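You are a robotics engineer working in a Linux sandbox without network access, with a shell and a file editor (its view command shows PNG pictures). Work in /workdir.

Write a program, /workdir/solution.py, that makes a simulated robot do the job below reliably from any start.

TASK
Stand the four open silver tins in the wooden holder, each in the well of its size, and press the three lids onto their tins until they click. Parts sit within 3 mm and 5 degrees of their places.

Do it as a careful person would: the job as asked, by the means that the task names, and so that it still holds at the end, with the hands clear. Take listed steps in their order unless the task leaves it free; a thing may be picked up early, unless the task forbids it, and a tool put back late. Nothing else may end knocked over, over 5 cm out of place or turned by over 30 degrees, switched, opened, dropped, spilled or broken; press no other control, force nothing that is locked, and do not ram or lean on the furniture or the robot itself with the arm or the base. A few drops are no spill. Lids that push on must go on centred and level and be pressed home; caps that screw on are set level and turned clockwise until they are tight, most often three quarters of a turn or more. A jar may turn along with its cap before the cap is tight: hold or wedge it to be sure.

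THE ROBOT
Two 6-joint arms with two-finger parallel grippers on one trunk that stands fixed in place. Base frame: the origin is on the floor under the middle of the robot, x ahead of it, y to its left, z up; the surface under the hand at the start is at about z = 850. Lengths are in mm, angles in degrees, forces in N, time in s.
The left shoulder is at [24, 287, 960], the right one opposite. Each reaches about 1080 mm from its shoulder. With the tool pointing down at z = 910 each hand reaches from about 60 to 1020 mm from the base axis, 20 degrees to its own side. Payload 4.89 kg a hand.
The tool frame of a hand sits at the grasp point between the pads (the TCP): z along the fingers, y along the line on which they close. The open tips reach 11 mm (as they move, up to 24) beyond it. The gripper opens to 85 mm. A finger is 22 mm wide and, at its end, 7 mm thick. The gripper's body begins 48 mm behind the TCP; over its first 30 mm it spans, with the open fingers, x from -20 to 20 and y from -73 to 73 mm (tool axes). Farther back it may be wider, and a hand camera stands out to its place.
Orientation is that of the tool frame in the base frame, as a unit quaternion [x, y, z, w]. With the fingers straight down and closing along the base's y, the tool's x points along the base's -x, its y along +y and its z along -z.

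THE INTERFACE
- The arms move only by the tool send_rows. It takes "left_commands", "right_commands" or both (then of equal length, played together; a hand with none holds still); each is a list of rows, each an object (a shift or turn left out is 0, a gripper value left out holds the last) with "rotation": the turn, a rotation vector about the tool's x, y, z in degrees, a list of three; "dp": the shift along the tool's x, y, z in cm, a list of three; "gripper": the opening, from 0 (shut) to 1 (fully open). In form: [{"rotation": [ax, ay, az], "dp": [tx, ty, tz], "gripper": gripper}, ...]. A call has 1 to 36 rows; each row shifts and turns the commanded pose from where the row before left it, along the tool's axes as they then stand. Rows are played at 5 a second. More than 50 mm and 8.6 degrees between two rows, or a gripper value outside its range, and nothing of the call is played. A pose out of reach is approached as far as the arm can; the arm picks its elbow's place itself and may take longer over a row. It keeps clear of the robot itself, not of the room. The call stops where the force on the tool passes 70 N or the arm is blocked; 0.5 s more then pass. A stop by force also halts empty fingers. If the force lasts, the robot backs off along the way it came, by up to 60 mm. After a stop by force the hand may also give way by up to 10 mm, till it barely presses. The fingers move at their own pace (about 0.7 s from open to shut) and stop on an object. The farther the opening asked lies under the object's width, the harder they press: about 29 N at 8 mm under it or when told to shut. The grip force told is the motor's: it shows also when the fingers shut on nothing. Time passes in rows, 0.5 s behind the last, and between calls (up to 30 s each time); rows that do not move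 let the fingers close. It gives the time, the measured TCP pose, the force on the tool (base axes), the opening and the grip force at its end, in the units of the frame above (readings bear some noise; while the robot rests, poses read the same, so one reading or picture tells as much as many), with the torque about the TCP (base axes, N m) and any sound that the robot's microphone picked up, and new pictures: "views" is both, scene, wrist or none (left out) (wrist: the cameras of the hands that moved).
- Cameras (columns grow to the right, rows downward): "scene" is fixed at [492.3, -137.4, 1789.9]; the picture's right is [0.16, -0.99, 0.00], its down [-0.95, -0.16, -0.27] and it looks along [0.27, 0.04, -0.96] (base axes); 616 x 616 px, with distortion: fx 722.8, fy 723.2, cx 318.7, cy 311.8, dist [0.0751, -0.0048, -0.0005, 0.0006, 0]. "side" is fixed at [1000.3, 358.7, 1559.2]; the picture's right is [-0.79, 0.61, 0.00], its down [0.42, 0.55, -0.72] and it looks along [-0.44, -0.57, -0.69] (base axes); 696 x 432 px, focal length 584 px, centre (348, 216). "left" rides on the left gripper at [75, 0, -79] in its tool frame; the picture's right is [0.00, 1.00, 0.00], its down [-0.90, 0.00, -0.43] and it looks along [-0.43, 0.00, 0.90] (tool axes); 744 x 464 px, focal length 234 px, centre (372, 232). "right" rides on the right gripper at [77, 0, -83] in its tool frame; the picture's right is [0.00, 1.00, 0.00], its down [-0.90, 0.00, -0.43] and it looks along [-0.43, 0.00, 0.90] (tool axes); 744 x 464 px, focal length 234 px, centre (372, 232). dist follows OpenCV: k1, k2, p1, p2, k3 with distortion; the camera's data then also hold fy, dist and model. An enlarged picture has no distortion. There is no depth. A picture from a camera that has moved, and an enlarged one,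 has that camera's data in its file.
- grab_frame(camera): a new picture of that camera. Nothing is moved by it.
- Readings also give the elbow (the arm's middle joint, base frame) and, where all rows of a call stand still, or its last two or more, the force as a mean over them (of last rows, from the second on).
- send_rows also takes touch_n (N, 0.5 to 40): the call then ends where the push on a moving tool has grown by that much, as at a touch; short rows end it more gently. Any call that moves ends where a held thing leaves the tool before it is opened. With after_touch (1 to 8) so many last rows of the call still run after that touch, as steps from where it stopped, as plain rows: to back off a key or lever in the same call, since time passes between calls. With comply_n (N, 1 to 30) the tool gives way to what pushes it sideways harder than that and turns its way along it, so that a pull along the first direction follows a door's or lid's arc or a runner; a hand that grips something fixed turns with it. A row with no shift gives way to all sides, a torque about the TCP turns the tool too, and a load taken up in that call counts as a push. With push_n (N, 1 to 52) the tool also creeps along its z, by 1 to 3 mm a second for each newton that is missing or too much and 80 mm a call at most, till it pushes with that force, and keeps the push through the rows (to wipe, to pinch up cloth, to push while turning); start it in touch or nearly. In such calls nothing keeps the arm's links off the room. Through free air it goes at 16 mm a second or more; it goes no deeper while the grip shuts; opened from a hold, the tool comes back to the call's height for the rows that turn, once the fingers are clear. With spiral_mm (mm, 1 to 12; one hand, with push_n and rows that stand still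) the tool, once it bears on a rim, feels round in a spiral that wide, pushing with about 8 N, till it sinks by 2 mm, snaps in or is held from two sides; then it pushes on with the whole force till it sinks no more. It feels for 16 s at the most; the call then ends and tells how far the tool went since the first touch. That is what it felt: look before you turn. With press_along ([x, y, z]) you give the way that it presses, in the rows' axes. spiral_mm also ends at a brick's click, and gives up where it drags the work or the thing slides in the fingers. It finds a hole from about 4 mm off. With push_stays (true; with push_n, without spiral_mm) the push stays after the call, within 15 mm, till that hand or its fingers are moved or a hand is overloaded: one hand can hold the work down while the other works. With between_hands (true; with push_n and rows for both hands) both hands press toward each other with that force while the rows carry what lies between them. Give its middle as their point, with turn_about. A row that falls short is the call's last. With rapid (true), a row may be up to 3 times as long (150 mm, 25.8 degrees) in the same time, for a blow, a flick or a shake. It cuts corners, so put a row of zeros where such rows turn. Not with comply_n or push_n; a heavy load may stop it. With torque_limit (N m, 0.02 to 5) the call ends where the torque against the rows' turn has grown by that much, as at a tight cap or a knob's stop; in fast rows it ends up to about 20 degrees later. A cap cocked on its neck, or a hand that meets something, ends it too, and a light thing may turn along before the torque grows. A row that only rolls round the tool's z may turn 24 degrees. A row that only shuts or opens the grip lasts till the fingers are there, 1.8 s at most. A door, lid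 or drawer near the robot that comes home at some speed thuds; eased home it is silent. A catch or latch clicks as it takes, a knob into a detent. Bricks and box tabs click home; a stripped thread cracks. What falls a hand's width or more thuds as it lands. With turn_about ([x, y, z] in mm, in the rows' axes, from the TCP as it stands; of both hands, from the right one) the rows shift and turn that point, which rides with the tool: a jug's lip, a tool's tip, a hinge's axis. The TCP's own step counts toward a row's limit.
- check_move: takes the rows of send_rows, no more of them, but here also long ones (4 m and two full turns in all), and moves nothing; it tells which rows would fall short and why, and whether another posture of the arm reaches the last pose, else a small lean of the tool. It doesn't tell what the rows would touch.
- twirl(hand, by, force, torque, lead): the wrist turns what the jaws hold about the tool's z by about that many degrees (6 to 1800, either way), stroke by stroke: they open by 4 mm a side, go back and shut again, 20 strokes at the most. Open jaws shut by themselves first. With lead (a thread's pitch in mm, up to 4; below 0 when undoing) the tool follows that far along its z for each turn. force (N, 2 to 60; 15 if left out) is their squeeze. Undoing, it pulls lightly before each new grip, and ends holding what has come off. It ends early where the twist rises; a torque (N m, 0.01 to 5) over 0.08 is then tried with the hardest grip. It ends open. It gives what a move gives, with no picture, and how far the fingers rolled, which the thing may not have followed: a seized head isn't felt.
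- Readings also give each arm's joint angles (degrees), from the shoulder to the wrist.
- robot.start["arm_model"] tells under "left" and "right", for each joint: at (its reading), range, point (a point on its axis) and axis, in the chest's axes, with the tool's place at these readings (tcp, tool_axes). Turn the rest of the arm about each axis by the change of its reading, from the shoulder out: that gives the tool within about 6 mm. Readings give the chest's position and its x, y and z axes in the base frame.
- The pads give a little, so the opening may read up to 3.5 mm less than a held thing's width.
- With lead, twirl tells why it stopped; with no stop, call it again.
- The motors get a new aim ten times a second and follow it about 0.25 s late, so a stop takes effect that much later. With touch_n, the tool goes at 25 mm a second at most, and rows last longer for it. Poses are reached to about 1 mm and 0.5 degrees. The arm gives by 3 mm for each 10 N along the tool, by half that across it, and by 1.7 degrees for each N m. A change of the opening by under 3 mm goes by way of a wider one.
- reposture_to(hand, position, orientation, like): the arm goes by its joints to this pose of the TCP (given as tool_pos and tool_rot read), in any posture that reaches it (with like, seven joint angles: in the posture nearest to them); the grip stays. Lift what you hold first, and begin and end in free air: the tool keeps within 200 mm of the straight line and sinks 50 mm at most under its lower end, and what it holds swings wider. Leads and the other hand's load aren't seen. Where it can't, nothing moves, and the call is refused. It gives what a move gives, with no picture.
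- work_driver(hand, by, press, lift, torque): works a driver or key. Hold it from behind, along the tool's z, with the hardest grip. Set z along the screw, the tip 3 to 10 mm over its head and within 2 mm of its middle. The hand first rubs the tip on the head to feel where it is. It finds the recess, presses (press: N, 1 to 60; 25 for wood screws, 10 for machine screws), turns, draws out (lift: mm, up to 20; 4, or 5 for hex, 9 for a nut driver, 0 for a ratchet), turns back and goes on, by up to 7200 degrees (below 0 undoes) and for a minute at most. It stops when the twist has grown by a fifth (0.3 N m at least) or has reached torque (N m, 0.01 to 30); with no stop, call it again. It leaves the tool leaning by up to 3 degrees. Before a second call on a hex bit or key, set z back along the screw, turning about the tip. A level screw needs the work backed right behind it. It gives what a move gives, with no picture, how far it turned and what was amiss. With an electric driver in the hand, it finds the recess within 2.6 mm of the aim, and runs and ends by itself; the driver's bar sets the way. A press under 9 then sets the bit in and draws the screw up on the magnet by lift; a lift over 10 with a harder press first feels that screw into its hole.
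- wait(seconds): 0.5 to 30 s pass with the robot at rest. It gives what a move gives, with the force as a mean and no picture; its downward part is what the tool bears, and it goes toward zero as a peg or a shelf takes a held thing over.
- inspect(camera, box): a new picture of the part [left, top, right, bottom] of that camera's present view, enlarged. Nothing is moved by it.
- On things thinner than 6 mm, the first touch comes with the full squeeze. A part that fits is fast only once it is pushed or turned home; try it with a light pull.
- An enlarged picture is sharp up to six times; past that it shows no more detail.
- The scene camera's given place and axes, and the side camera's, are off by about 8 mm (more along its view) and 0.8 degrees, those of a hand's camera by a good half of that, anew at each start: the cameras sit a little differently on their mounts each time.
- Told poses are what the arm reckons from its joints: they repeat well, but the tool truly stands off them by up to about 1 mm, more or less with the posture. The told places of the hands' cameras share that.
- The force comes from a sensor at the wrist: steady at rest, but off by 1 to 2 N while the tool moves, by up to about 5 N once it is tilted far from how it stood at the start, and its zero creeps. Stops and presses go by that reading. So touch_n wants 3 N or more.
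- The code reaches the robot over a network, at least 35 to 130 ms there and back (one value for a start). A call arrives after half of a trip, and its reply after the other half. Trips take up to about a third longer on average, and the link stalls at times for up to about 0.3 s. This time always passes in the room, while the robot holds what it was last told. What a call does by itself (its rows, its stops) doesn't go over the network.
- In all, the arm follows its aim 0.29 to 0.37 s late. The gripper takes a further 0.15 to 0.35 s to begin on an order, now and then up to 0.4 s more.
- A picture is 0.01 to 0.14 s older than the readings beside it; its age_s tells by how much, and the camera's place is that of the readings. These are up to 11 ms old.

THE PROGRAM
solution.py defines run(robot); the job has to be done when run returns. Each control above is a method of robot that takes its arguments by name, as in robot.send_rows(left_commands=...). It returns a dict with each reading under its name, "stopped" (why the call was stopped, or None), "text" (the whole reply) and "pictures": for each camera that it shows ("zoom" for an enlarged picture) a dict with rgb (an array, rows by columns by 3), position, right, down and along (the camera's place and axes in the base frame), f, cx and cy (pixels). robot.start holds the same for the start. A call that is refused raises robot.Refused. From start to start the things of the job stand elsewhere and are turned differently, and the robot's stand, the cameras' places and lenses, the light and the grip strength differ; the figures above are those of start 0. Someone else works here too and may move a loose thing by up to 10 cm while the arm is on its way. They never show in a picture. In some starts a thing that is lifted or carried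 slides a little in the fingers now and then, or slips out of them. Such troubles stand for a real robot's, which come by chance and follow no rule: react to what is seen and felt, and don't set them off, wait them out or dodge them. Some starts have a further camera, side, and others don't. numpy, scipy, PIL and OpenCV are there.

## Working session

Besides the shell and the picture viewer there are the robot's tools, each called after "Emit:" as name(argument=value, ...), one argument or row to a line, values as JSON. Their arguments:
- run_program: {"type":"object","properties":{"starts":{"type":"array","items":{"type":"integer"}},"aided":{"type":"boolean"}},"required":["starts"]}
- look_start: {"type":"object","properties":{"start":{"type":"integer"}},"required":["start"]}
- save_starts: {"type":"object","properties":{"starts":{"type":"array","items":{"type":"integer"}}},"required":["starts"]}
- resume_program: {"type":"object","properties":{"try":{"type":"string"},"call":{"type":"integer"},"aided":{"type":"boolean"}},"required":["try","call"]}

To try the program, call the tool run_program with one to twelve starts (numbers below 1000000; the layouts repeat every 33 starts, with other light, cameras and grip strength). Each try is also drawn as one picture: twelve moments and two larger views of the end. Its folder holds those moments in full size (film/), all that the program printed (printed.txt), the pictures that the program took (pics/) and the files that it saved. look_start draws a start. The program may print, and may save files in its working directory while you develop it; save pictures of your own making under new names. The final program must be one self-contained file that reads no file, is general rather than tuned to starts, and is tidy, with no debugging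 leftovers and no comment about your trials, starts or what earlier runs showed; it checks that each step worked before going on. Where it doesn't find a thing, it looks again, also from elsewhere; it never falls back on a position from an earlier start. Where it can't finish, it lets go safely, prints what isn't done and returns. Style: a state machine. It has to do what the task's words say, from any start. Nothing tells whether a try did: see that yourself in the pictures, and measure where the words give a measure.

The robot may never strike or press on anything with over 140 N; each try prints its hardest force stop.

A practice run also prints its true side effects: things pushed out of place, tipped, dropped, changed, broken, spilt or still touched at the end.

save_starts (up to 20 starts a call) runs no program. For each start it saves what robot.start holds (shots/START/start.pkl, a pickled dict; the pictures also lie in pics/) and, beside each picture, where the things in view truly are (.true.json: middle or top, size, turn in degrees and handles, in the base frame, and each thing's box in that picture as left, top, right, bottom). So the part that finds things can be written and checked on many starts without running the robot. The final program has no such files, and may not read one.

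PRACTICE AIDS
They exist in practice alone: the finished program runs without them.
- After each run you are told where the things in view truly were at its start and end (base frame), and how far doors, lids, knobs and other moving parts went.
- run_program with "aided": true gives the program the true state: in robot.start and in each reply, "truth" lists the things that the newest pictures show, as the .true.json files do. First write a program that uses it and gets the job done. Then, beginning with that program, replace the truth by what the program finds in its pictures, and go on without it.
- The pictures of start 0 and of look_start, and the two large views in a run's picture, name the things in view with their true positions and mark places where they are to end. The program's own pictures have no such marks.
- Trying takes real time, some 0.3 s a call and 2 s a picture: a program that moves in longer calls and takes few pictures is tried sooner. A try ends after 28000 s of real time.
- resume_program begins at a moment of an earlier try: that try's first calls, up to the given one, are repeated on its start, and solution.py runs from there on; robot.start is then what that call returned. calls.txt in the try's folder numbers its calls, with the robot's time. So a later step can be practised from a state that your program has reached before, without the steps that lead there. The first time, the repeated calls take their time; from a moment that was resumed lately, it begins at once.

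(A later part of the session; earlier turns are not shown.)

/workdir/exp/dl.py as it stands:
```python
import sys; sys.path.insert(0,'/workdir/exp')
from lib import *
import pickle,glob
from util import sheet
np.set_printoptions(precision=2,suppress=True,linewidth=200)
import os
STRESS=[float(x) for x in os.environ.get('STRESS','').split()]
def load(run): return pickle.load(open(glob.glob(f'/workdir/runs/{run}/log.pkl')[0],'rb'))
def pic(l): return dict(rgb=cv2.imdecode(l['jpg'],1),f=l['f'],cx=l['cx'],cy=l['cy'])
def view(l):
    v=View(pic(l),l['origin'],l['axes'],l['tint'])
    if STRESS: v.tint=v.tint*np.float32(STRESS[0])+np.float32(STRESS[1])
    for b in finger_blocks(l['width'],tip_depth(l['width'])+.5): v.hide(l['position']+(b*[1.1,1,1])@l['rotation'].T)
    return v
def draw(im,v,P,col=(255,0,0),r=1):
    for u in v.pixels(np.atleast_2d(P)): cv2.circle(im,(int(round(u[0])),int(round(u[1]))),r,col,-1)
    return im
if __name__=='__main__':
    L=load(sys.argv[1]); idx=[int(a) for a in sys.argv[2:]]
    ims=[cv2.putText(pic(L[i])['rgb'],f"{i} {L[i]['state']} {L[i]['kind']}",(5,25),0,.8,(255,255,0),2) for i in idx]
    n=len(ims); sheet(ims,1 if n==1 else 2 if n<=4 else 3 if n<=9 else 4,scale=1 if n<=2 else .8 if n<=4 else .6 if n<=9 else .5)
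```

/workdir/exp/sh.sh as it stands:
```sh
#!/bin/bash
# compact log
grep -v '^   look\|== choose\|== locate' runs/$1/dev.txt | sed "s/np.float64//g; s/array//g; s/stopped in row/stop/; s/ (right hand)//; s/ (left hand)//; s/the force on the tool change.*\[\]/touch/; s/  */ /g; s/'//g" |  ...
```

```bash
cd /workdir && exp/sh.sh 019_start7 | grep -B14 -A42 "go onto its tin" | cut -c1-170; echo ------; exp/sh.sh 019_start15 | grep -B16 -A10 "isnt at its place" | cut -c1-170; grep -c "bent way" runs/019_*/dev.txt
```

```text
== set_down large lid t=540.1 n=279
 call 283 right {touch_n: 4.0} [510.3, -6.3, 872.7] F [0.6, -0.1, 1.2] w 56.4 stop 9: touch
 call 284 right {} [510.3, -6.3, 872.7] F [0.4, -0.3, 0.6] w 65.2 []
== pick large lid t=559.0 n=290
 plan [510. -6.2 855. ] tilt 0 brg 0 (right, ([510. , -6.2, 871.8]), 30, 0, ([811.6, 8.9, 900.3]), 80, 0, TO_GOAL, 5.8)
 disc (([-0.1, -0.6, 0. ]), r 28.12/27.40 sh 1.00, ([509.8, -6.7, 860. ]))
 call 295 right {touch_n: 4.0} [509.9, -7.0, 871.9] F [0.2, -0.5, 0.6] w 67.3 []
 call 296 right {} [509.8, -7.0, 872.1] F [0.1, -0.5, 0.8] w 56.4 []
== cap large lid t=569.6 n=297
 grip zero 0.66 [(0.0, 0.66, [0.0, 0.0]), (-6.0, 0.49, [-4.0, 5.0]), (6.0, 0.45, [-8.0, 4.5])]
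 disc (([-0.9, -0.8, 0. ]), r 26.32/26.60 sh 1.00, ([810.7, 8.1, 887.5]))
 call 304 right {touch_n: 4.0} [811.5, 7.7, 909.0] F [0.1, -0.3, 1.5] w 56.4 stop 7: touch
 call 305 right {touch_n: 9} [811.1, 7.7, 907.7] F [0.1, -0.1, 1.5] w 56.0 stop 9: touch
 call 306 right {push_n: 8, spiral_mm: 4} [811.6, 8.3, 906.8] F [-0.5, 0.4, 8.9] w 56.0 [[0.4, 0.8, -0.6]]
cap (large lid): it doesnt go onto its tin
== recover large lid t=601.3 n=306
== set_down large lid t=602.9 n=307
 call 312 right {touch_n: 4.0} [509.7, -6.4, 870.3] F [0.1, 0.1, 0.6] w 56.0 stop 11: touch
 call 313 right {} [509.7, -6.4, 870.3] F [0.0, 0.1, 0.1] w 65.2 []
== survey large lid t=617.5 n=314
 holder (([776.8, 46.6, 872. ]), (-0.29))
 holder (([773.8, 45.2, 872. ]), (0.32))
== pick large lid t=647.0 n=332
 plan [509.2 -5.9 855. ] tilt 180 brg -180 (right, ([517.2, -1.2, 873.2]), 30, -50, ([518. , -1.4, 873.2]), 30, -50, TO_OTHER_HAND, 9.9)
 disc (([ 1.4, -0.4, 0. ]), r 27.88/28.00 sh 1.00, ([510.6, -6.2, 860. ]))
 call 338 right {touch_n: 4.0} [518.8, -1.8, 873.0] F [0.1, -1.4, 2.2] w 67.3 []
 call 339 right {} [518.7, -1.3, 873.5] F [0.5, -1.7, 2.9] w 56.4 []
== turn_over large lid t=662.7 n=339
 disc (([0.3, 0.3, 0. ]), r 27.37/27.40 sh 0.74, ([ 560.4, 150.6, 1205.2]))
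 handover [ 560.4 150.6 1200.2] tilt 0.2
 call 347 left {touch_n: 4.0} [560.7, 150.7, 1217.0] F [0.6, 0.6, -0.1] w 72.8 []
 call 348 left {} [560.6, 150.7, 1217.2] F [0.7, 0.5, -0.1] w 56.0 []
 call 349 right {} [552.8, 144.4, 1181.7] F [2.5, -0.8, 1.0] w 68.4 []
== set_down large lid t=695.0 n=352
 call 356 left {touch_n: 4.0} [510.2, -5.5, 871.9] F [0.8, 0.1, 0.3] w 56.0 stop 11: touch
 call 357 left {} [510.1, -5.5, 871.9] F [0.7, 0.3, 0.1] w 65.2 []
== pick small lid t=713.7 n=363
 plan [624.3 19.3 855. ] tilt 0 brg 0 (left, ([635.9, 21.4, 875.3]), 10, -50, ([615.1, 66. , 875.3]), -20, -50, TO_OTHER_HAND, 10.4)
 disc (([ 1. , -0.5, 0. ]), r 17.00/17.20 sh 1.00, ([625.3, 18.8, 860. ]))
 call 368 left {touch_n: 4.0} [637.3, 20.4, 875.2] F [0.2, 2.7, -0.6] w 47.1 []
 call 369 left {} [637.2, 20.6, 875.0] F [1.2, 3.0, -0.6] w 35.5 []
== turn_over small lid t=725.2 n=369
 disc (([-0.3, 0.1, 0. ]), r 18.13/17.90 sh 0.86, ([ 559.4, -150.3, 1205.8]))
 handover [ 559.4 -150.3 1200.8] tilt 179.6
 call 377 right {touch_n: 4.0} [559.2, -150.3, 1220.6] F [0.5, -0.3, 0.8] w 51.1 []
 call 378 right {} [559.2, -150.4, 1220.6] F [0.7, -0.9, 0.9] w 35.9 []
 call 379 left {} [550.2, -143.0, 1180.8] F [-4.7, -0.2, -2.1] w 47.7 []
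== set_down small lid t=757.3 n=382
 call 386 right {touch_n: 4.0} [604.3, 69.9, 874.1] F [0.4, -0.1, 1.7] w 35.9 stop 10: touch
 call 387 right {} [604.3, 69.9, 874.1] F [0.1, 0.0, 1.0] w 44.8 []
== pick small lid t=780.6 n=394
 plan [603.9 70. 855. ] tilt 180 brg -180 (left, ([615. , 65.9, 875.3]), -20, -50, ([615.1, 66. , 875.3]), -20, -50, TO_OTHER_HAND, 9.9)
 disc (([ 0.5, -0.3, 0. ]), r 17.65/17.90 sh 0.93, ([604.4, 69.6, 860. ]))
 call 399 left {touch_n: 4.0} [615.4, 65.5, 875.7] F [1.0, 3.9, -0.5] w 46.4 []
 call 400 left {} [615.5, 65.5, 875.8] F [1.1, 3.6, -0.3] w 36.5 []
== turn_over small lid t=791.5 n=400
 disc (([-1.1, -1.1, 0. ]), r 18.25/17.20 sh 0.49, ([ 558.8, -151.1, 1204.8]))
------
 call 41 right {} [550.7, 143.3, 1188.5] F [-4.8, 1.1, 3.5] w 66.0 []
== set_down large tin t=85.3 n=44
 call 48 left {touch_n: 4.0} [560.0, 0.1, 879.8] F [-0.3, -0.4, 0.5] w 53.3 stop 9: touch
 call 49 left {} [560.0, 0.1, 879.8] F [-0.1, -0.3, 0.2] w 62.9 []
== pick large tin t=102.2 n=55
 plan [559.9 0.2 862. ] tilt 0 brg 0 (right, ([562.2, 1.6, 883. ]), 30, 12, ([914.7, -40.2, 896.5]), 20, 12, TO_GOAL, 4.9)
 disc (([ 0.3, -0.8, 0. ]), r 26.28/26.60 sh 1.00, ([560.1, -0.5, 874. ]))
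 call 61 right {touch_n: 4.0} [562.2, 0.7, 883.8] F [-0.7, 0.2, 0.2] w 63.9 []
 call 62 right {} [562.1, 0.7, 882.9] F [-0.5, 0.2, 0.5] w 53.3 []
== seat large tin t=117.9 n=63
 grip zero 0.67 [(0.0, 0.67, [0.0, 0.0]), (-6.0, 0.4, [-1.0, -3.0]), (6.0, 0.65, [-0.5, 6.5])]
 holder (([874.7, -5.9, 872. ]), (0.07))
 call 71 right {touch_n: 4.0} [912.9, -41.4, 896.7] F [-0.6, 0.5, 1.3] w 53.3 stop 17: touch
 call 72 right {} [913.0, -41.4, 896.7] F [-0.4, 0.3, 0.3] w 62.0 []
== verify large tin t=135.5 n=73
 disc (([ 0. , -0.5, 0. ]), r 26.41/26.60 sh 0.99, ([910.8, -42.4, 887.5]))
verify (large tin): it isnt at its place
== recover large tin t=138.1 n=76
 holder (([875.1, -4.3, 872. ]), (-0.09))
 holder (([875.2, -4.4, 872. ]), (-0.16))
== pick large tin t=146.3 n=84
 plan [910.6 -42.4 875.5] tilt 180 brg -180 (right, ([910.6, -54. , 895.7]), -90, -50, ([570.1, 5.8, 882.2]), 30, -50, TO_OTHER_HAND, 9.9)
 bent way [(([ 898.6, -89.6, 1013. ]), 16, 11), (([ 710.9, -121.6, 976.9]), -37, -20), (([910.6, -54. , 940.7]), -90, -50)]
 disc (([0.7, 0. , 0. ]), r 26.50/25.70 sh 0.94, ([911.4, -42.4, 887.5]))
== pick large tin t=154.9 n=88
 plan [911.4 -42.4 875.5] tilt 0 brg 0 (right, ([913.9, -41.4, 896.5]), 20, 12, ([913.7, -39.6, 896.5]), 20, 12, TO_GOAL, 4.9)
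 bent way [(([910.1, -54.1, 941. ]), -90, -50), (([ 719.5, -102. , 941.2]), -35, -19), (([913.9, -41.4, 941.5]), 20, 12)]
runs/019_start1/dev.txt:9
runs/019_start15/dev.txt:8
runs/019_start7/dev.txt:2
```

```bash
cd /workdir && grep -n -B4 -A16 "isn't at its place" runs/019_start15/dev.txt | grep "look\|==" | cut -c1-80; grep -n -B26 "go onto its tin" runs/019_start7/dev.txt | grep "look\|==" | cut -c1-80;  grep -n -B22 "large tin isn't where" runs/019_start7/dev.txt | cut -c1-150; cat exp/bench.py
```

```text
57-== verify large tin t=135.5 n=73
58-   look 18 right [898.8 -44.9 956.4]
61-== recover large tin t=138.1 n=76
62-   look 19 right [ 850.5  -14.9 1057.3]
63-   look 20 right [ 880.1  -94.4 1058.9]
66-== choose large tin t=141.6 n=80
67-== locate large tin t=141.6 n=80
68-   look 21 right [ 870.5   -9.9 1012.2]
69-   look 22 right [ 898.6  -89.6 1013. ]
72-== pick large tin t=146.3 n=84
75-   look 23 right [910.1 -54.1 941. ]
224-== set_down large lid t=540.1 n=279
227-== choose large lid t=553.2 n=285
228-== locate large lid t=553.2 n=285
229-   look 61 right [488.5  30.1 995.5]
230-   look 62 right [531.4 -42.7 995.1]
232-== pick large lid t=559.0 n=290
234-   look 63 right [510.7  -6.4 916.6]
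238-   look 64 right [509.8  -7.  872.1]
239-== cap large lid t=569.6 n=297
240-   look 65 right [812.    9.1 945. ]
242-   look 66 right [812.    9.1 945. ]
414-== verify tiny lid t=1075.2 n=537
415-   look 106 right [737.4  80.6 955.5]
416-   disc (array([ 2.5, -0.2,  0. ]), 'r 13.80/13.90 sh 1.00', array([740.1,  80.8, 885.5]))
417-== press tiny lid t=1078.6 n=540
418-   call 543 right {'touch_n': 30} [739.9, 81.0, 908.8] F [-0.5, -0.4, 4.8] w 0.0  stopped in row 28 (right hand): the force on the tool change []
419-== choose tiny lid t=1090.1 n=544
420-== locate large lid t=1090.1 n=544
421-   look 107 right [488.2  30.2 995.6]
422-   look 108 right [532.2 -41.  994.8]
423-   scene [('large tin', [810, 9, 876], 0, 0.1), ('medium tin', [810, 82, 873], 0, 0.1), ('large lid', [510, -5, 855], 0, 0.0), ('small lid', [740,
424-== pick large lid t=1094.3 n=548
425-   plan [510.3  -5.1 855. ] tilt 0 brg 0 ('right', array([510.3,  -5.1, 871.8]), 30, 0, array([810. ,   9.4, 900.3]), 20, 0, 'TO_GOAL', 6.1)
426-   look 109 right [510.5  -5.4 917.1]
427-   disc (array([ 0.1, -0.2,  0. ]), 'r 27.29/27.40 sh 1.00', array([510.4,  -5.3, 860. ]))
428-   call 553 right {'touch_n': 4.0} [510.7, -5.0, 871.6] F [0.1, -0.3, 1.5] w 66.9   []
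429-   call 554 right {} [510.7, -5.0, 871.6] F [-0.1, -0.3, 1.0] w 56.0   []
430-   look 110 right [510.7  -5.  871.6]
431-== cap large lid t=1104.9 n=555
432-   look 111 right [810.3   9.4 945.6]
433-   grip zero 0.82 [(0.0, 0.82, [0.0, 0.0]), (-6.0, 0.5, [-4.5, 6.0]), (6.0, 0.54, [-6.5, 3.5])]
434-   look 112 right [810.3   9.4 945.6]
435-   disc (array([ 4.9, -1.3,  0. ]), 'r 29.91/26.60 sh 0.59', array([814.9,   8.2, 887.5]))
436:cap (large lid): the large tin isn't where it was expected
import sys; sys.path.insert(0,'exp')
import warnings; warnings.filterwarnings('ignore')
from dl import *
from multiprocessing import Pool
cv2.setNumThreads(1)
N={'large tin':'large silver tin','medium tin':'silver disc tin','small tin':'small silver tin','tiny tin':'tiny silver tin','large lid':'large silver lid','small lid':'small silver lid','tiny lid':'tiny silver lid'}
K={str(k):k for k in KINDS}
def scans(L):
    i=0
    while i<len(L)-1:
        if L[i]['state'] in('survey','locate','search','recover','inspect') and L[i+1]['state']==L[i]['state']:
            yield i; i+=2
        else: i+=1
def truths(L,i):
    T=L[i+1]['truth']; P={}
    for k,n in N.items():
        if n in T and T[n]['tilt']<4:
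            t=T[n]; P[k]=np.array([*t['centre'][:2],t['centre'][2]+K[k].height/2])
    for s in LIDS:
        if s+' lid' in P and s+' tin' in P and flat_distance(P[s+' lid'],P[s+' tin'])<5: del P[s+' tin']
    return P
def one(r):
    L=load(r); out=[]; H=None
    for i in list(scans(L))[:16]:
        V=[view(L[i]),view(L[i+1])]; H=find_holder(V) or H
        D,O=silver_things(*V); P=truths(L,i)
        for k,p in P.items():
            if not all(v.sees(p+circle(UP,8)*(K[k].radius+6)).all() for v in V): continue
            d=min(D,key=lambda d:flat_distance(d.centre,p),default=None); dist=np.linalg.norm(V[0].origin-p); near=flat_distance(p,L[i]['target'])<20 and L[i]['state']=='locate'
            if d and flat_distance(d.centre,p)<8:
                b=min(level_parts(V,d,H),key=lambda q:q.misfit)
                res='ok' if str(b.kind)==k and b.tilt==0 and b.misfit<12 else 'wrong'
                out.append((r,i,k,res,near,dist,d.radius-K[k].face_radius,d.centre[2]-p[2],d.share,b.misfit,str(b.kind),b.tilt))
            else: out.append((r,i,k,'odd' if any(flat_distance(o,p)<15 for o in O) else 'none',near,dist,0,0,0,0,'',0))
        for d in D:
            if all(flat_distance(d.centre,t['centre'])>10 for n,t in L[i+1]['truth'].items() if 'silver' in n):
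                b=min(level_parts(V,d,H),key=lambda q:q.misfit)
                if b.misfit<12: out.append((r,i,str(d.centre.round()),'false',False,0,0,0,d.share,b.misfit,str(b.kind),b.tilt))
        out.append((r,i,'','others',False,len(O)))
    return out
if __name__=='__main__':
    import os
    runs=[os.path.basename(p) for a in (sys.argv[1:] or ['009_*','010_*','007_*']) for p in sorted(glob.glob('runs/'+a))]
    R=sum(Pool().map(one,runs,1),[]); pickle.dump(R,open('/tmp/bench.pkl','wb'))
    print('others/scan',np.mean([x[5] for x in R if x[3]=='others'])); R=[x for x in R if x[3]!='others']
    print('all',Counter(x[3] for x in R),'near',Counter(x[3] for x in R if x[4]))
    for r in runs:
        c=Counter(x[3] for x in R if x[0]==r); c.pop('ok',0)
        if sum(c.values())>3: print(r,dict(c),'of',sum(x[0]==r for x in R),[(x[1],x[2],x[3]) for x in R if x[0]==r and x[4] and x[3]!='ok'])
    for k in N:
        a=np.array([x[6:10] for x in R if x[2]==k and x[3] in('ok','wrong')],float); print(k,'dr,dz,share,misfit',a.mean(0),a.std(0))
    for x in [x for x in R if x[3] in('wrong','false')][:14]: print(x[:4],np.array(x[5:10],float),x[10:])
```

```bash
cd /workdir && ls && wc -l src/*.py && cat build.sh
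```

```text
build.sh
exp
mont.py
pics
runs
shots
solution.py
src
start0
  388 src/a_vision.py
  209 src/b_things.py
  259 src/c_arm.py
  224 src/d_plan.py
   97 src/dev.py
  376 src/e_job.py
 1553 total
#!/bin/bash
cd /workdir
cat src/[a-z]_*.py > solution.py
[ "$1" = dev ] && cat src/dev.py >> solution.py
[ -n "$2" ] && cat "$2" >> solution.py
python3 -c "import ast;ast.parse(open('solution.py').read())" && wc -l solution.py
```

```bash
cd /workdir && cat src/a_vision.py src/b_things.py
```

```text
"""Stand four open tins in their wells in the wooden holder and press the three lids on.

Everything is found with the hand cameras, which are first calibrated on the robot's own fingers.
Lengths are in mm, angles in degrees and forces in N; poses are in the base frame.
"""
import math
from collections import Counter
from contextlib import suppress
from copy import deepcopy
from dataclasses import dataclass, field, replace
from enum import Enum, auto
from functools import cached_property
from itertools import product

import cv2
import numpy as np
from scipy.ndimage import distance_transform_edt, gaussian_filter1d, map_coordinates
from scipy.optimize import least_squares, linear_sum_assignment
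from scipy.spatial.transform import Rotation

# ---------------------------------------------------------------------------------------------
# The things of the job
# ---------------------------------------------------------------------------------------------

TABLE_Z = 850.0
BOARD_Z = TABLE_Z + 12.0
HOLDER_Z = TABLE_Z + 22.0
WELL_FLOOR_Z = HOLDER_Z - 8.5
HOLDER_HALF = 72.0
WELL_PLAY = 0.9             # a well's radius less its tin's
LID_RISE = 1.0              # a lid that is home stands this far above its tin's rim
BOWL_RADIUS, BOWL_Z = 52.0, BOARD_Z + 56.0
MAGNET_Z = TABLE_Z + 46.0
UP = np.array([0.0, 0.0, 1.0])


@dataclass(frozen=True)
class Kind:
    size: str
    is_lid: bool
    radius: float           # where the fingers hold it
    height: float
    face_radius: float      # of the silver disc that it shows from above

    def __str__(self):
        return f"{self.size} {'lid' if self.is_lid else 'tin'}"


TINS = {"large": Kind("large", False, 26.7, 24.0, 26.6), "medium": Kind("medium", False, 20.2, 19.0, 20.0),
        "small": Kind("small", False, 16.7, 21.0, 16.4), "tiny": Kind("tiny", False, 13.4, 21.0, 13.1)}
LIDS = {"large": Kind("large", True, 28.4, 10.0, 27.4), "small": Kind("small", True, 18.3, 10.0, 17.2),
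        "tiny": Kind("tiny", True, 15.0, 10.0, 13.9)}
KINDS = [*TINS.values(), *LIDS.values()]
WELLS = {"large": (36.0, -36.0), "medium": (36.0, 36.0), "small": (-36.0, -36.0), "tiny": (-36.0, 36.0)}


@dataclass
class Part:
    """A tin or lid: its middle, and the axis that points up when it stands the right way."""
    kind: Kind
    centre: np.ndarray
    axis: np.ndarray = field(default_factory=UP.copy)
    misfit: float = 0.0

    @property
    def tilt(self):
        return angle_between(self.axis, UP)

    @property
    def top(self):
        return self.centre + self.axis * self.kind.height / 2

    @property
    def foot(self):
        return self.centre - self.axis * self.kind.height / 2

    @property
    def is_level(self):
        return not 12 < self.tilt < 168

    @property
    def opens_upward(self):
        return (self.axis[2] > 0) != self.kind.is_lid

    @property
    def face_radius(self):
        """Of the disc that it shows from above when it is level."""
        return self.kind.face_radius if self.axis[2] > 0 else self.kind.radius - (0.4 if self.kind.is_lid else 1.0)

    @property
    def half_height(self):
        """How far it extends above and below its middle."""
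        cos = abs(self.axis[2])
        return self.kind.height / 2 * cos + self.kind.radius * math.sqrt(max(0.0, 1 - cos * cos))

    def outline(self, margin=0.0):
        ring = circle(self.axis, 24) * (self.kind.radius + margin)
        return np.vstack([self.top + self.axis * margin + ring, self.foot - self.axis * margin + ring])

    def moved(self, rotation, shift):
        return replace(self, centre=rotation @ self.centre + shift, axis=rotation @ self.axis)


@dataclass
class Holder:
    centre: np.ndarray      # of its top face
    yaw: float

    def place(self, xy):
        xy = np.asarray(xy, float)
        return self.centre + np.concatenate([xy, np.zeros(xy.shape[:-1] + (1,))], -1) @ turn(UP, self.yaw).T

    def well(self, size):
        return self.place(WELLS[size])

    def corners(self):
        return self.place(HOLDER_HALF * np.array([[1, 1], [-1, 1], [-1, -1], [1, -1]]))


# ---------------------------------------------------------------------------------------------
# Geometry
# ---------------------------------------------------------------------------------------------

def unit(v):
    return v / np.linalg.norm(v, axis=-1, keepdims=True)


def angle_between(a, b):
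    return math.degrees(math.acos(np.clip(unit(a) @ unit(b), -1, 1)))


def turn(axis, degrees):
    return Rotation.from_rotvec(np.asarray(axis, float) * math.radians(degrees)).as_matrix()


def heading(degrees):
    return np.array([math.cos(math.radians(degrees)), math.sin(math.radians(degrees)), 0.0])


def bearing(v):
    return math.degrees(math.atan2(v[1], v[0]))


def wrap(degrees):
    return (degrees + 180.0) % 360.0 - 180.0


def flat_distance(a, b):
    return math.hypot(a[0] - b[0], a[1] - b[1])


def square_to(axis):
    """Two unit vectors square to an axis (or to each of several axes)."""
    helper = np.where(np.abs(axis[..., 2:]) > 0.9, [0.0, 1.0, 0.0], UP)
    first = unit(np.cross(helper, axis))
    return first, np.cross(axis, first)


def circle(axis, count):
    first, second = square_to(axis)
    angles = np.linspace(0, 2 * np.pi, count, endpoint=False)[:, None]
    return np.cos(angles) * first + np.sin(angles) * second


def lattice(xs, ys, zs):
    return np.stack(np.meshgrid(xs, ys, zs, indexing="ij"), -1).reshape(-1, 3).astype(float)


def disc_kernel(diameter):
    return cv2.getStructuringElement(cv2.MORPH_ELLIPSE, (diameter, diameter))


# ---------------------------------------------------------------------------------------------
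# Seeing
# ---------------------------------------------------------------------------------------------

SILVER = 0.33               # the tint of the tins; the table's is 0, the board's about 0.16, the holder's -0.27
TIPPED_MISFIT = 0.35        # a patch that a tipped part explains worse than this is something else
OPENING_SHADE = 0.72        # seen from the side, a tin's inside is darker than the table by more than this


class View:
    """A picture with its camera's pose. Its layers are tint (blue over red, against the table's)
    and light (brightness); both are logarithms, and NaN where the picture is hidden."""

    def __init__(self, picture, origin, axes, table_tint=0.0):
        rgb = cv2.GaussianBlur(picture["rgb"].astype(np.float32), (0, 0), 1.0) + 8.0
        self.tint = np.log(rgb[..., 2] / rgb[..., 0]) - np.float32(table_tint)
        self.light = np.log(rgb.mean(2))
        self.origin, self.axes = origin, axes
        self.focal, self.middle = picture["f"], np.array([picture["cx"], picture["cy"]]) - 0.5

    def pixels(self, points):
        local = (points - self.origin) @ self.axes
        return self.middle + self.focal * local[..., :2] / np.maximum(local[..., 2:], 1.0)

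    def sample(self, layer, points):
        px = self.pixels(points)
        return map_coordinates(layer, [px[..., 1], px[..., 0]], order=1, cval=np.nan)

    def sees(self, points):
        return np.isfinite(self.sample(self.tint, np.atleast_2d(points)))

    def hide(self, points):
        """Blank what lies behind the convex body that these points span."""
        mask = np.zeros(self.tint.shape, np.uint8)
        px = np.clip(self.pixels(points), -5000, 5000).round().astype(np.int32)
        cv2.fillConvexPoly(mask, cv2.convexHull(px), 1)
        self.tint[mask > 0] = self.light[mask > 0] = np.nan

    def onto(self, points, z):
        """Slide points along their lines of sight to a height."""
        rays = points - self.origin
        return self.origin + rays * (z - self.origin[2]) / rays[..., 2:]

    def edges(self, layer, points, outward, span, least):
        """Near each point, where the layer falls most steeply going outward; and whether that place
        could be seen and whether it has an edge of at least that slope per mm."""
        offsets = np.linspace(-span - 0.5, span + 0.5, 61)
        step = offsets[1] - offsets[0]
        profiles = self.sample(layer, points[:, None] + offsets[None, :, None] * outward[:, None])
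        seen = np.isfinite(profiles).all(1)
        slopes = -gaussian_filter1d(np.nan_to_num(profiles), max(1.0, 0.25 / step), axis=1, order=1, mode="nearest")
        rows, best = np.arange(len(points)), slopes[:, 2:-2].argmax(1) + 2
        before, peak, after = slopes[rows, best - 1], slopes[rows, best], slopes[rows, best + 1]
        fine = np.clip(0.5 * (before - after) / np.minimum(before - 2 * peak + after, -1e-9), -1, 1)
        found = points + outward * (offsets[best] + step * fine)[:, None]
        return found, seen, seen & (peak / step > least)


class Grid:
    """A rectangle of the table, seen from above."""

    def __init__(self, low, high, step):
        self.low, self.step = np.array(low, float), step
        self.xs, self.ys = (np.arange(a, b, step) for a, b in zip(low, high))
        self.shape = len(self.xs), len(self.ys)

    def points(self, z):
        return lattice(self.xs, self.ys, [z]).reshape(*self.shape, 3)

    def cells(self, points):
        index = np.round((points[..., :2] - self.low) / self.step).astype(int)
        return tuple(np.clip(index[..., k], 0, self.shape[k] - 1) for k in (0, 1))

    def mask(self, points):
        """The cells under the convex body that these points span."""
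        mask = np.zeros(self.shape, np.uint8)
        corners = np.round((points[:, :2] - self.low) / self.step).astype(np.int32)[:, ::-1]
        cv2.fillConvexPoly(mask, cv2.convexHull(np.ascontiguousarray(corners)), 1)
        return mask > 0


WORK_AREA = Grid((380, -620), (1080, 560), 2.0)


def silver_share(view, grid, z):
    """From above: 0 on the ground around, 1 on bright metal, NaN where hidden."""
    tint = view.sample(view.tint, grid.points(z))
    hidden = ~np.isfinite(tint)
    filled = cv2.GaussianBlur(np.where(hidden, 0.0, tint).astype(np.float32), (0, 0), 0.6)
    kernel = disc_kernel(int(72 / grid.step) | 1)
    lowest = cv2.erode(np.where(hidden, 1.0, cv2.medianBlur(filled, 5)).astype(np.float32), kernel)
    ground = np.clip(cv2.dilate(np.where(hidden, -1.0, lowest).astype(np.float32), kernel), 0.0, SILVER - 0.13)
    return np.where(hidden, np.nan, (filled - ground) / (SILVER - ground))


def round_spots(view):
    """The middles (at a tin's height) and radii of the circles around which the tint falls outward, however faintly."""
    points, radii = WORK_AREA.points(BOARD_Z + 8), np.arange(11.0, 33.0, 1.5)
    tint = view.sample(view.tint, points)
    slopes = np.nan_to_num(np.gradient(tint))
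    slopes /= np.hypot(*slopes) + 0.012
    offsets = np.mgrid[-18:19, -18:19] * WORK_AREA.step
    distances, scores = np.maximum(np.hypot(*offsets), 1.0), []
    for radius in radii:
        ring = np.maximum(0.0, 1 - np.abs(distances - radius) / 2.5)
        scores.append(-sum(cv2.filter2D(slope, -1, ring * offset / distances / ring.sum())
                           for slope, offset in zip(slopes, offsets)))
    best, sizes, spots = np.max(scores, axis=0), radii[np.argmax(scores, axis=0)], []
    best[~(cv2.blur(np.nan_to_num(tint), (7, 7)) > 0.2 * SILVER)] = 0
    while best.max() > 0.42:
        cell = np.unravel_index(best.argmax(), best.shape)
        spots.append((points[cell], sizes[cell]))
        best[np.linalg.norm(points - points[cell], axis=-1) < sizes[cell]] = 0
    return spots


def silver_spots(view):
    """The middles (at a tin's height) and radii of the silver patches that could be a tin or lid."""
    z = BOARD_Z + 8
    mask = (np.nan_to_num(silver_share(view, WORK_AREA, z)) > 0.55).astype(np.uint8)
    mask = cv2.morphologyEx(cv2.morphologyEx(mask, cv2.MORPH_CLOSE, disc_kernel(3)), cv2.MORPH_OPEN, disc_kernel(3))
    depth = cv2.distanceTransform(mask, cv2.DIST_L2, 5) * WORK_AREA.step
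    points, spots = WORK_AREA.points(z), []
    while depth.max() > 5.0:
        cell = np.unravel_index(depth.argmax(), depth.shape)
        radius = float(depth[cell])
        near = np.linalg.norm(points - points[cell], axis=-1) < 1.3 * radius + 5
        if radius < 35:
            spots.append((points[near & (mask > 0)].mean(0), radius))
        depth[near] = 0
    return spots


@dataclass
class Disc:
    centre: np.ndarray
    radius: float
    share: float            # how much of the outline that is in sight lies on the circle
    coverage: float         # and how much of the whole outline does


def fit_disc(views, centre, radius, spans):
    """Fit a level circle to the outline of a silver face. A single view leaves its height as given."""
    state, outward = np.array([*centre, radius]), circle(UP, 72)
    free = np.array([1.0, 1.0, len(views) > 1, 1.0])

    def misses(change, traces):
        middle, size = (state + change * free)[:3], state[3] + change[3]
        return np.concatenate([np.linalg.norm(view.onto(points, middle[2]) - middle, axis=1) - size
                               for view, points in traces])

    for span in spans:
        traces, in_sight = [], 0
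        for view in views:
            found, seen, good = view.edges(view.tint, state[:3] + state[3] * outward, outward, span, 0.012)
            if good.sum() < 24:
                return None
            traces.append((view, found[good]))
            in_sight += seen.sum()
        fit = least_squares(misses, np.zeros(4), args=(traces,), loss="cauchy", f_scale=0.15 + 0.08 * span)
        state = state + fit.x * free
        if not 8 < state[3] < 34 or np.linalg.norm(state[:3] - centre) > 30:
            return None
    on_circle = np.sum(np.abs(fit.fun) < 0.25 + 0.0015 * np.linalg.norm(views[0].origin - state[:3]))
    return Disc(state[:3], state[3], on_circle / in_sight, on_circle / (len(views) * len(outward)))


def openness(views, disc):
    """Above 1 for an open mouth, whose wall and floor make a step in the shading; below -1 for a smooth face."""
    insets = np.arange(1.0, 9.1, 0.5)
    points = disc.centre + circle(UP, 48)[:, None] * (disc.radius - insets)[None, :, None]
    profiles = np.concatenate([view.sample(view.light, points) for view in views])
    smooth = np.vander(insets, 3)
    steps = np.ptp(profiles - profiles @ smooth @ np.linalg.pinv(smooth), axis=1)
    return math.log(np.nanmedian(steps) / 0.085) / 0.25


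def is_silver(views, disc):
    """Whether a disc is bluer than the table, and than what lies around it."""
    inner, outer = (np.nanmedian([view.sample(view.tint, disc.centre + circle(UP, 48) * radius) for view in views])
                    for radius in (disc.radius - 3, disc.radius + 5))
    return max(0.3 * SILVER, outer + 0.04) < inner < 2 * SILVER


def meeting_point(first, a, second, b):
    """Where the lines of sight through a and b come closest, and the gap between them there."""
    u, v = unit(a - first.origin), unit(b - second.origin)
    s, t = np.linalg.lstsq(np.stack([u, -v], 1), second.origin - first.origin, rcond=None)[0]
    p, q = first.origin + s * u, second.origin + t * v
    return (p + q) / 2, float(np.linalg.norm(p - q))


def paired_spots(first, second, find_spots):
    """The places and radii of the spots that both views show."""
    partners = find_spots(second)
    for a, radius in find_spots(first):
        matches = [meeting_point(first, a, second, b) for b, _ in partners]
        matches = [(gap, point) for point, gap in matches if gap < 7 and TABLE_Z - 15 < point[2] < TABLE_Z + 65]
        if matches:
            yield min(matches, key=lambda match: match[0])[1], radius


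def silver_things(first, second):
    """The level discs that two views show, and the places of the other silver things."""
    discs, others = [], []
    for find_spots in (round_spots, silver_spots):
        for point, radius in paired_spots(first, second, find_spots):
            if any(flat_distance(point, disc.centre) < disc.radius + 6 for disc in discs):
                continue
            fits = [fit_disc([first, second], point, start, (5.0, 2.5, 1.5)) for start in (radius, radius + 4)]
            disc = max(filter(None, fits), key=lambda fit: fit.share, default=None)
            if disc and disc.share > 0.7 and is_silver([first, second], disc):
                discs = [other for other in discs if flat_distance(disc.centre, other.centre) > 5] + [disc]
            elif find_spots is silver_spots:
                others.append(point)
    return discs, others


def resting_heights(kind, place, holder):
    """The heights at which the underside of a level part can rest at a place."""
    if not holder or np.abs((place - holder.centre) @ turn(UP, holder.yaw))[:2].max() > HOLDER_HALF:
        return [TABLE_Z, BOARD_Z]
    heights = [HOLDER_Z]
    for size, tin in TINS.items():
        miss = flat_distance(place, holder.well(size))
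        if miss < tin.radius - kind.radius + 6:
            heights.append(WELL_FLOOR_Z)
        if miss < tin.radius and kind.is_lid:
            heights.append(WELL_FLOOR_Z + tin.height + (LID_RISE - kind.height if size == kind.size else 0.0))
    return heights


def level_parts(views, disc, holder):
    """What a level disc could be, each with its misfit: any tin or lid, either way up."""
    mouth = openness(views, disc)
    doubt = min(6.0, max(0.0, (0.88 - disc.coverage) / 0.07) ** 2)
    for kind, way_up in product(KINDS, (1, -1)):
        tops = np.add(resting_heights(kind, disc.centre, holder), kind.height)
        top = tops[np.abs(tops - disc.centre[2]).argmin()]
        face = np.mean([view.onto(disc.centre, top) for view in views], axis=0)
        part = Part(kind, face - UP * kind.height / 2, UP * way_up)
        part.misfit = (doubt + ((disc.radius - part.face_radius) / 0.6) ** 2 + ((top - disc.centre[2]) / 3.0) ** 2
                       + np.clip(1 - mouth if part.opens_upward else 1 + mouth, 0, 3) ** 2 + 2.0 * (way_up < 0))
        yield part


def pinpoint(part, view):
    """A level part that is expected within a few mm, as a near view shows it; None if it isn't there."""
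    face = part.centre + UP * part.kind.height / 2
    disc = fit_disc([view], face, part.face_radius, (5.0, 2.0, 1.0))
    if not disc or disc.share < 0.5 or abs(disc.radius - part.face_radius) > 1.0:
        return None
    is_other_way_up = openness([view], disc) * (1 if part.opens_upward else -1) < -1.5
    return replace(part, centre=part.centre + disc.centre - face, axis=-part.axis if is_other_way_up else part.axis)


def surface(kind, centres, axes):
    """For each pose of a part, points on it with their normals, areas, and whether they lie in its opening."""
    ring = circle(UP, 20)
    points = [ring * kind.radius + UP * kind.height * z for z in (-0.375, -0.125, 0.125, 0.375)]
    normals, areas = [ring] * 4, [np.pi * kind.radius * kind.height / 40] * 4
    for end in (1, -1):
        points += [ring * kind.radius * math.sqrt(share) + UP * end * kind.height / 2 for share in (0.17, 0.5, 0.83)]
        normals += [np.tile(UP * end, (20, 1))] * 3
        areas += [np.pi * kind.radius ** 2 / 60] * 3
    points, normals = np.vstack(points), np.vstack(normals)
    frames = np.stack([*square_to(axes), axes], 1)
    opening = normals[:, 2] == (-1 if kind.is_lid else 1)
    return centres[:, None] + points @ frames, normals @ frames, np.repeat(areas, 20), opening


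def opening_shade(views, part):
    """Positive if the end that should be open looks dark, negative if it looks bright, 0 if it is out of sight."""
    outward = -part.axis if part.kind.is_lid else part.axis
    ring = circle(outward, 12) * part.kind.radius
    points = part.centre + outward * part.kind.height / 2 + np.vstack([0.3 * ring, 0.6 * ring])
    darkness = np.array([np.nanmedian(view.light) - np.median(view.sample(view.light, points)) for view in views])
    facing = np.array([max(0.0, unit(view.origin - part.centre) @ outward - 0.15) for view in views])
    return float(np.nansum(facing * (darkness - OPENING_SHADE + 0.3 * outward[2])))


def fit_tipped(views, kind, place):
    """Find the pose of a part that isn't level. Its walls are mirrors: they look silver where they
    reflect the ceiling and like wood where they reflect the table."""
    grid = Grid(place[:2] - 90, place[:2] + 90, 1.0)
    shares = [silver_share(view, grid, place[2]) for view in views]
    maps = [np.clip(np.minimum(share, (2.6 - share) / 0.6), 0.0, 1.0) for share in shares]

    def likeness(centres, axes):
        points, normals, areas, opening = surface(kind, centres, axes)
        total = -10 * np.maximum(0.0, TABLE_Z - 1 - points[..., 2].min(1)) ** 2
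        for view, silver in zip(views, maps):
            sight = unit(points - view.origin)
            facing = np.maximum(0.0, -np.sum(sight * normals, -1))
            skyward = np.clip((sight[..., 2] + 2 * facing * normals[..., 2] + 0.3) / 0.5, 0, 1)
            expected = np.maximum(0.25 + 0.7 * skyward, 0.7 * opening)
            seen = silver[grid.cells(view.onto(points, place[2]))]
            total += np.nansum(areas * facing * expected * (2 * seen - expected), axis=1)
        return total

    random = np.random.default_rng(1)
    centres, axes = place + random.normal(0, 4, (1500, 3)), unit(random.normal(size=(1500, 3)))
    for spread in (1.0, 0.8, 0.6, 0.45, 0.3, 0.2, 0.15, 0.1):
        best = np.argsort(-likeness(centres, axes))[:50].repeat(10)
        centres = centres[best] + random.normal(0, 2.5 * spread, (500, 3))
        axes = unit(axes[best] + random.normal(0, 0.2 * spread, (500, 3))) * random.choice([1, 1, 1, -1], (500, 1))
    scores = likeness(centres, axes)
    centre, axis, explicable = centres[scores.argmax()], axes[scores.argmax()], 1.0
    for view, silver in zip(views, maps):
        around = np.linalg.norm(grid.points(place[2]) - view.onto(centre, place[2]), axis=-1) < kind.radius + 20
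        explicable += np.nansum(silver[around & (silver > 0.3)] ** 2) * unit(view.origin - place)[2]
    ways = [Part(kind, centre, sign * axis, 1 - scores.max() / explicable) for sign in (1, -1)]
    return max(ways, key=lambda part: opening_shade(views, part))


def holder_outline(view, holder):
    """Points on the holder's silhouette, with their outward directions. A side in sight ends at the table."""
    along = np.linspace(-0.85, 0.85, 18)[:, None] * HOLDER_HALF
    points, outward = [], []
    for side in range(4):
        normal, tangent = heading(holder.yaw + 90 * side), heading(holder.yaw + 90 * side + 90)
        middle = holder.centre + normal * HOLDER_HALF
        if (view.origin - middle) @ normal > 0:
            middle[2] = TABLE_Z
        points.append(middle + along * tangent)
        outward.append(np.tile(normal, (len(along), 1)))
    return np.vstack(points), np.vstack(outward)


def well_contrast(views, holder):
    """How well the wells' rims show where this pose of the holder has them."""
    outward, contrast = circle(UP, 48), []
    for size, tin in TINS.items():
        radii = tin.radius + WELL_PLAY + np.linspace(-2.5, 2.5, 6)
        points = holder.well(size) + outward[:, None] * radii[None, :, None]
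        contrast += [np.ptp(view.sample(view.light, points), axis=1) for view in views]
    return float(np.nanmean(contrast))


def orange_squares(views):
    """The squares of the holder's size that are more orange than the table, by one measure or another."""
    tints = np.array([view.sample(view.tint, WORK_AREA.points(HOLDER_Z)) for view in views])
    for limit in (-0.13, -0.08, -0.19, -0.03, -0.25):
        mask = cv2.morphologyEx((tints < limit).all(0).astype(np.uint8), cv2.MORPH_CLOSE, disc_kernel(3))
        mask = cv2.morphologyEx(mask, cv2.MORPH_OPEN, disc_kernel(5))
        for contour in cv2.findContours(mask, cv2.RETR_EXTERNAL, cv2.CHAIN_APPROX_NONE)[0]:
            (column, row), sides, angle = cv2.minAreaRect(contour)
            if np.abs(np.array(sides) * WORK_AREA.step - 2 * HOLDER_HALF).max() < 14:
                yield Holder(np.array([*(WORK_AREA.low + np.array([row, column]) * WORK_AREA.step), HOLDER_Z]), -angle)


def find_holder(views):
    return next(filter(None, (fit_holder(views, square, (8.0, 3.0)) for square in orange_squares(views))), None)


def fit_holder(views, holder, spans):
    """Refine the holder's pose on its silhouette against the table, and turn it by quarters till the wells
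    match; None if they don't. What the views leave open stays as given."""
    for span in spans:
        found, outward, in_sight = [], [], 0
        for view in views:
            points, normals = holder_outline(view, holder)
            edge, seen, good = view.edges(-view.tint, points, normals, span, 0.012)
            found.append(edge[good])
            outward.append(normals[good])
            in_sight += seen.sum()
        found, outward = np.vstack(found), np.vstack(outward)

        def misses(change):
            normals = outward @ turn(UP, change[2]).T
            return np.append(np.sum((found - holder.centre - [*change[:2], 0.0]) * normals, axis=1) - HOLDER_HALF,
                             0.3 * change)

        fit = least_squares(misses, np.zeros(3), loss="cauchy", f_scale=0.2 + 0.1 * span)
        holder = Holder(holder.centre + [*fit.x[:2], 0.0], holder.yaw + fit.x[2])
    if np.sum(np.abs(fit.fun[:-3]) < 1.5) < max(16, 0.5 * in_sight):
        return None
    turns = [replace(holder, yaw=wrap(holder.yaw + 90 * k)) for k in range(4)]
    contrasts = np.array([well_contrast(views, turned) for turned in turns])
    return turns[contrasts.argmax()] if contrasts.max() > max(0.2, 1.3 * np.sort(contrasts)[-2]) else None


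def find_bowls(views):
    """The middles of the glass bowls, found by the thin dark line of their rims."""
    points = WORK_AREA.points(BOWL_Z)
    size = int(BOWL_RADIUS / WORK_AREA.step) + 2
    offsets = np.hypot(*np.mgrid[-size:size + 1, -size:size + 1]) * WORK_AREA.step
    ring = (np.abs(offsets - BOWL_RADIUS) < WORK_AREA.step / 2).astype(np.float32)
    lines, seen = [], []
    for view in views:
        light = view.sample(view.light, points)
        dark = cv2.morphologyEx(np.nan_to_num(light).astype(np.float32), cv2.MORPH_BLACKHAT, disc_kernel(5))
        lines.append(cv2.dilate(((dark > 0.25) & np.isfinite(light)).astype(np.float32), disc_kernel(3)))
        seen.append(np.isfinite(light).astype(np.float32))
    hits, in_sight = (cv2.filter2D(np.mean(maps, axis=0), -1, ring / ring.sum()) for maps in (lines, seen))
    share, bowls = hits / np.maximum(in_sight, 0.4), []
    while share.max() > 0.75:
        bowls.append(points[np.unravel_index(share.argmax(), share.shape)])
        share[np.linalg.norm(points - bowls[-1], axis=-1) < 1.5 * BOWL_RADIUS] = 0
    return bowls


def ground_heights(views, bodies):
    """A height map of what lies about besides these bodies: bare table, flat things such as the board,
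    and the red magnet. It is NaN where no view shows it."""
    def wherever_seen(tests, samples):
        return ((tests | np.isnan(samples)).all(0) & ~np.isnan(samples).all(0)).astype(np.uint8)

    knobs = np.array([view.sample(view.tint, WORK_AREA.points(MAGNET_Z - 8)) for view in views])
    red = cv2.morphologyEx(wherever_seen(knobs < -0.6, knobs), cv2.MORPH_OPEN, disc_kernel(5))
    red = cv2.dilate(red, disc_kernel(7))
    views = deepcopy(views)
    for body, view in product(bodies, views):
        view.hide(body.outline(4.0))
    tints = np.array([view.sample(view.tint, WORK_AREA.points(BOARD_Z)) for view in views])
    lights = np.array([view.sample(view.light, WORK_AREA.points(BOARD_Z)) for view in views])
    covered = cv2.medianBlur(wherever_seen((np.abs(tints) > 0.1) | (lights < np.nanmedian(lights) - 0.9), tints), 3)
    return np.select([red > 0, np.isnan(tints + knobs).all(0), covered > 0], [MAGNET_Z, np.nan, BOARD_Z], TABLE_Z)


def study_part(views, wanted, others, place):
    """Which part lies at a place, and how; None if it is none of these. In doubt it is the wanted one."""
    parts = [fit_tipped(views, kind, place) for kind in (wanted, *others)]
    part = min(parts, key=lambda part: part.misfit - 0.06 * (part.kind == wanted))
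    return part if part.misfit < TIPPED_MISFIT else None
```

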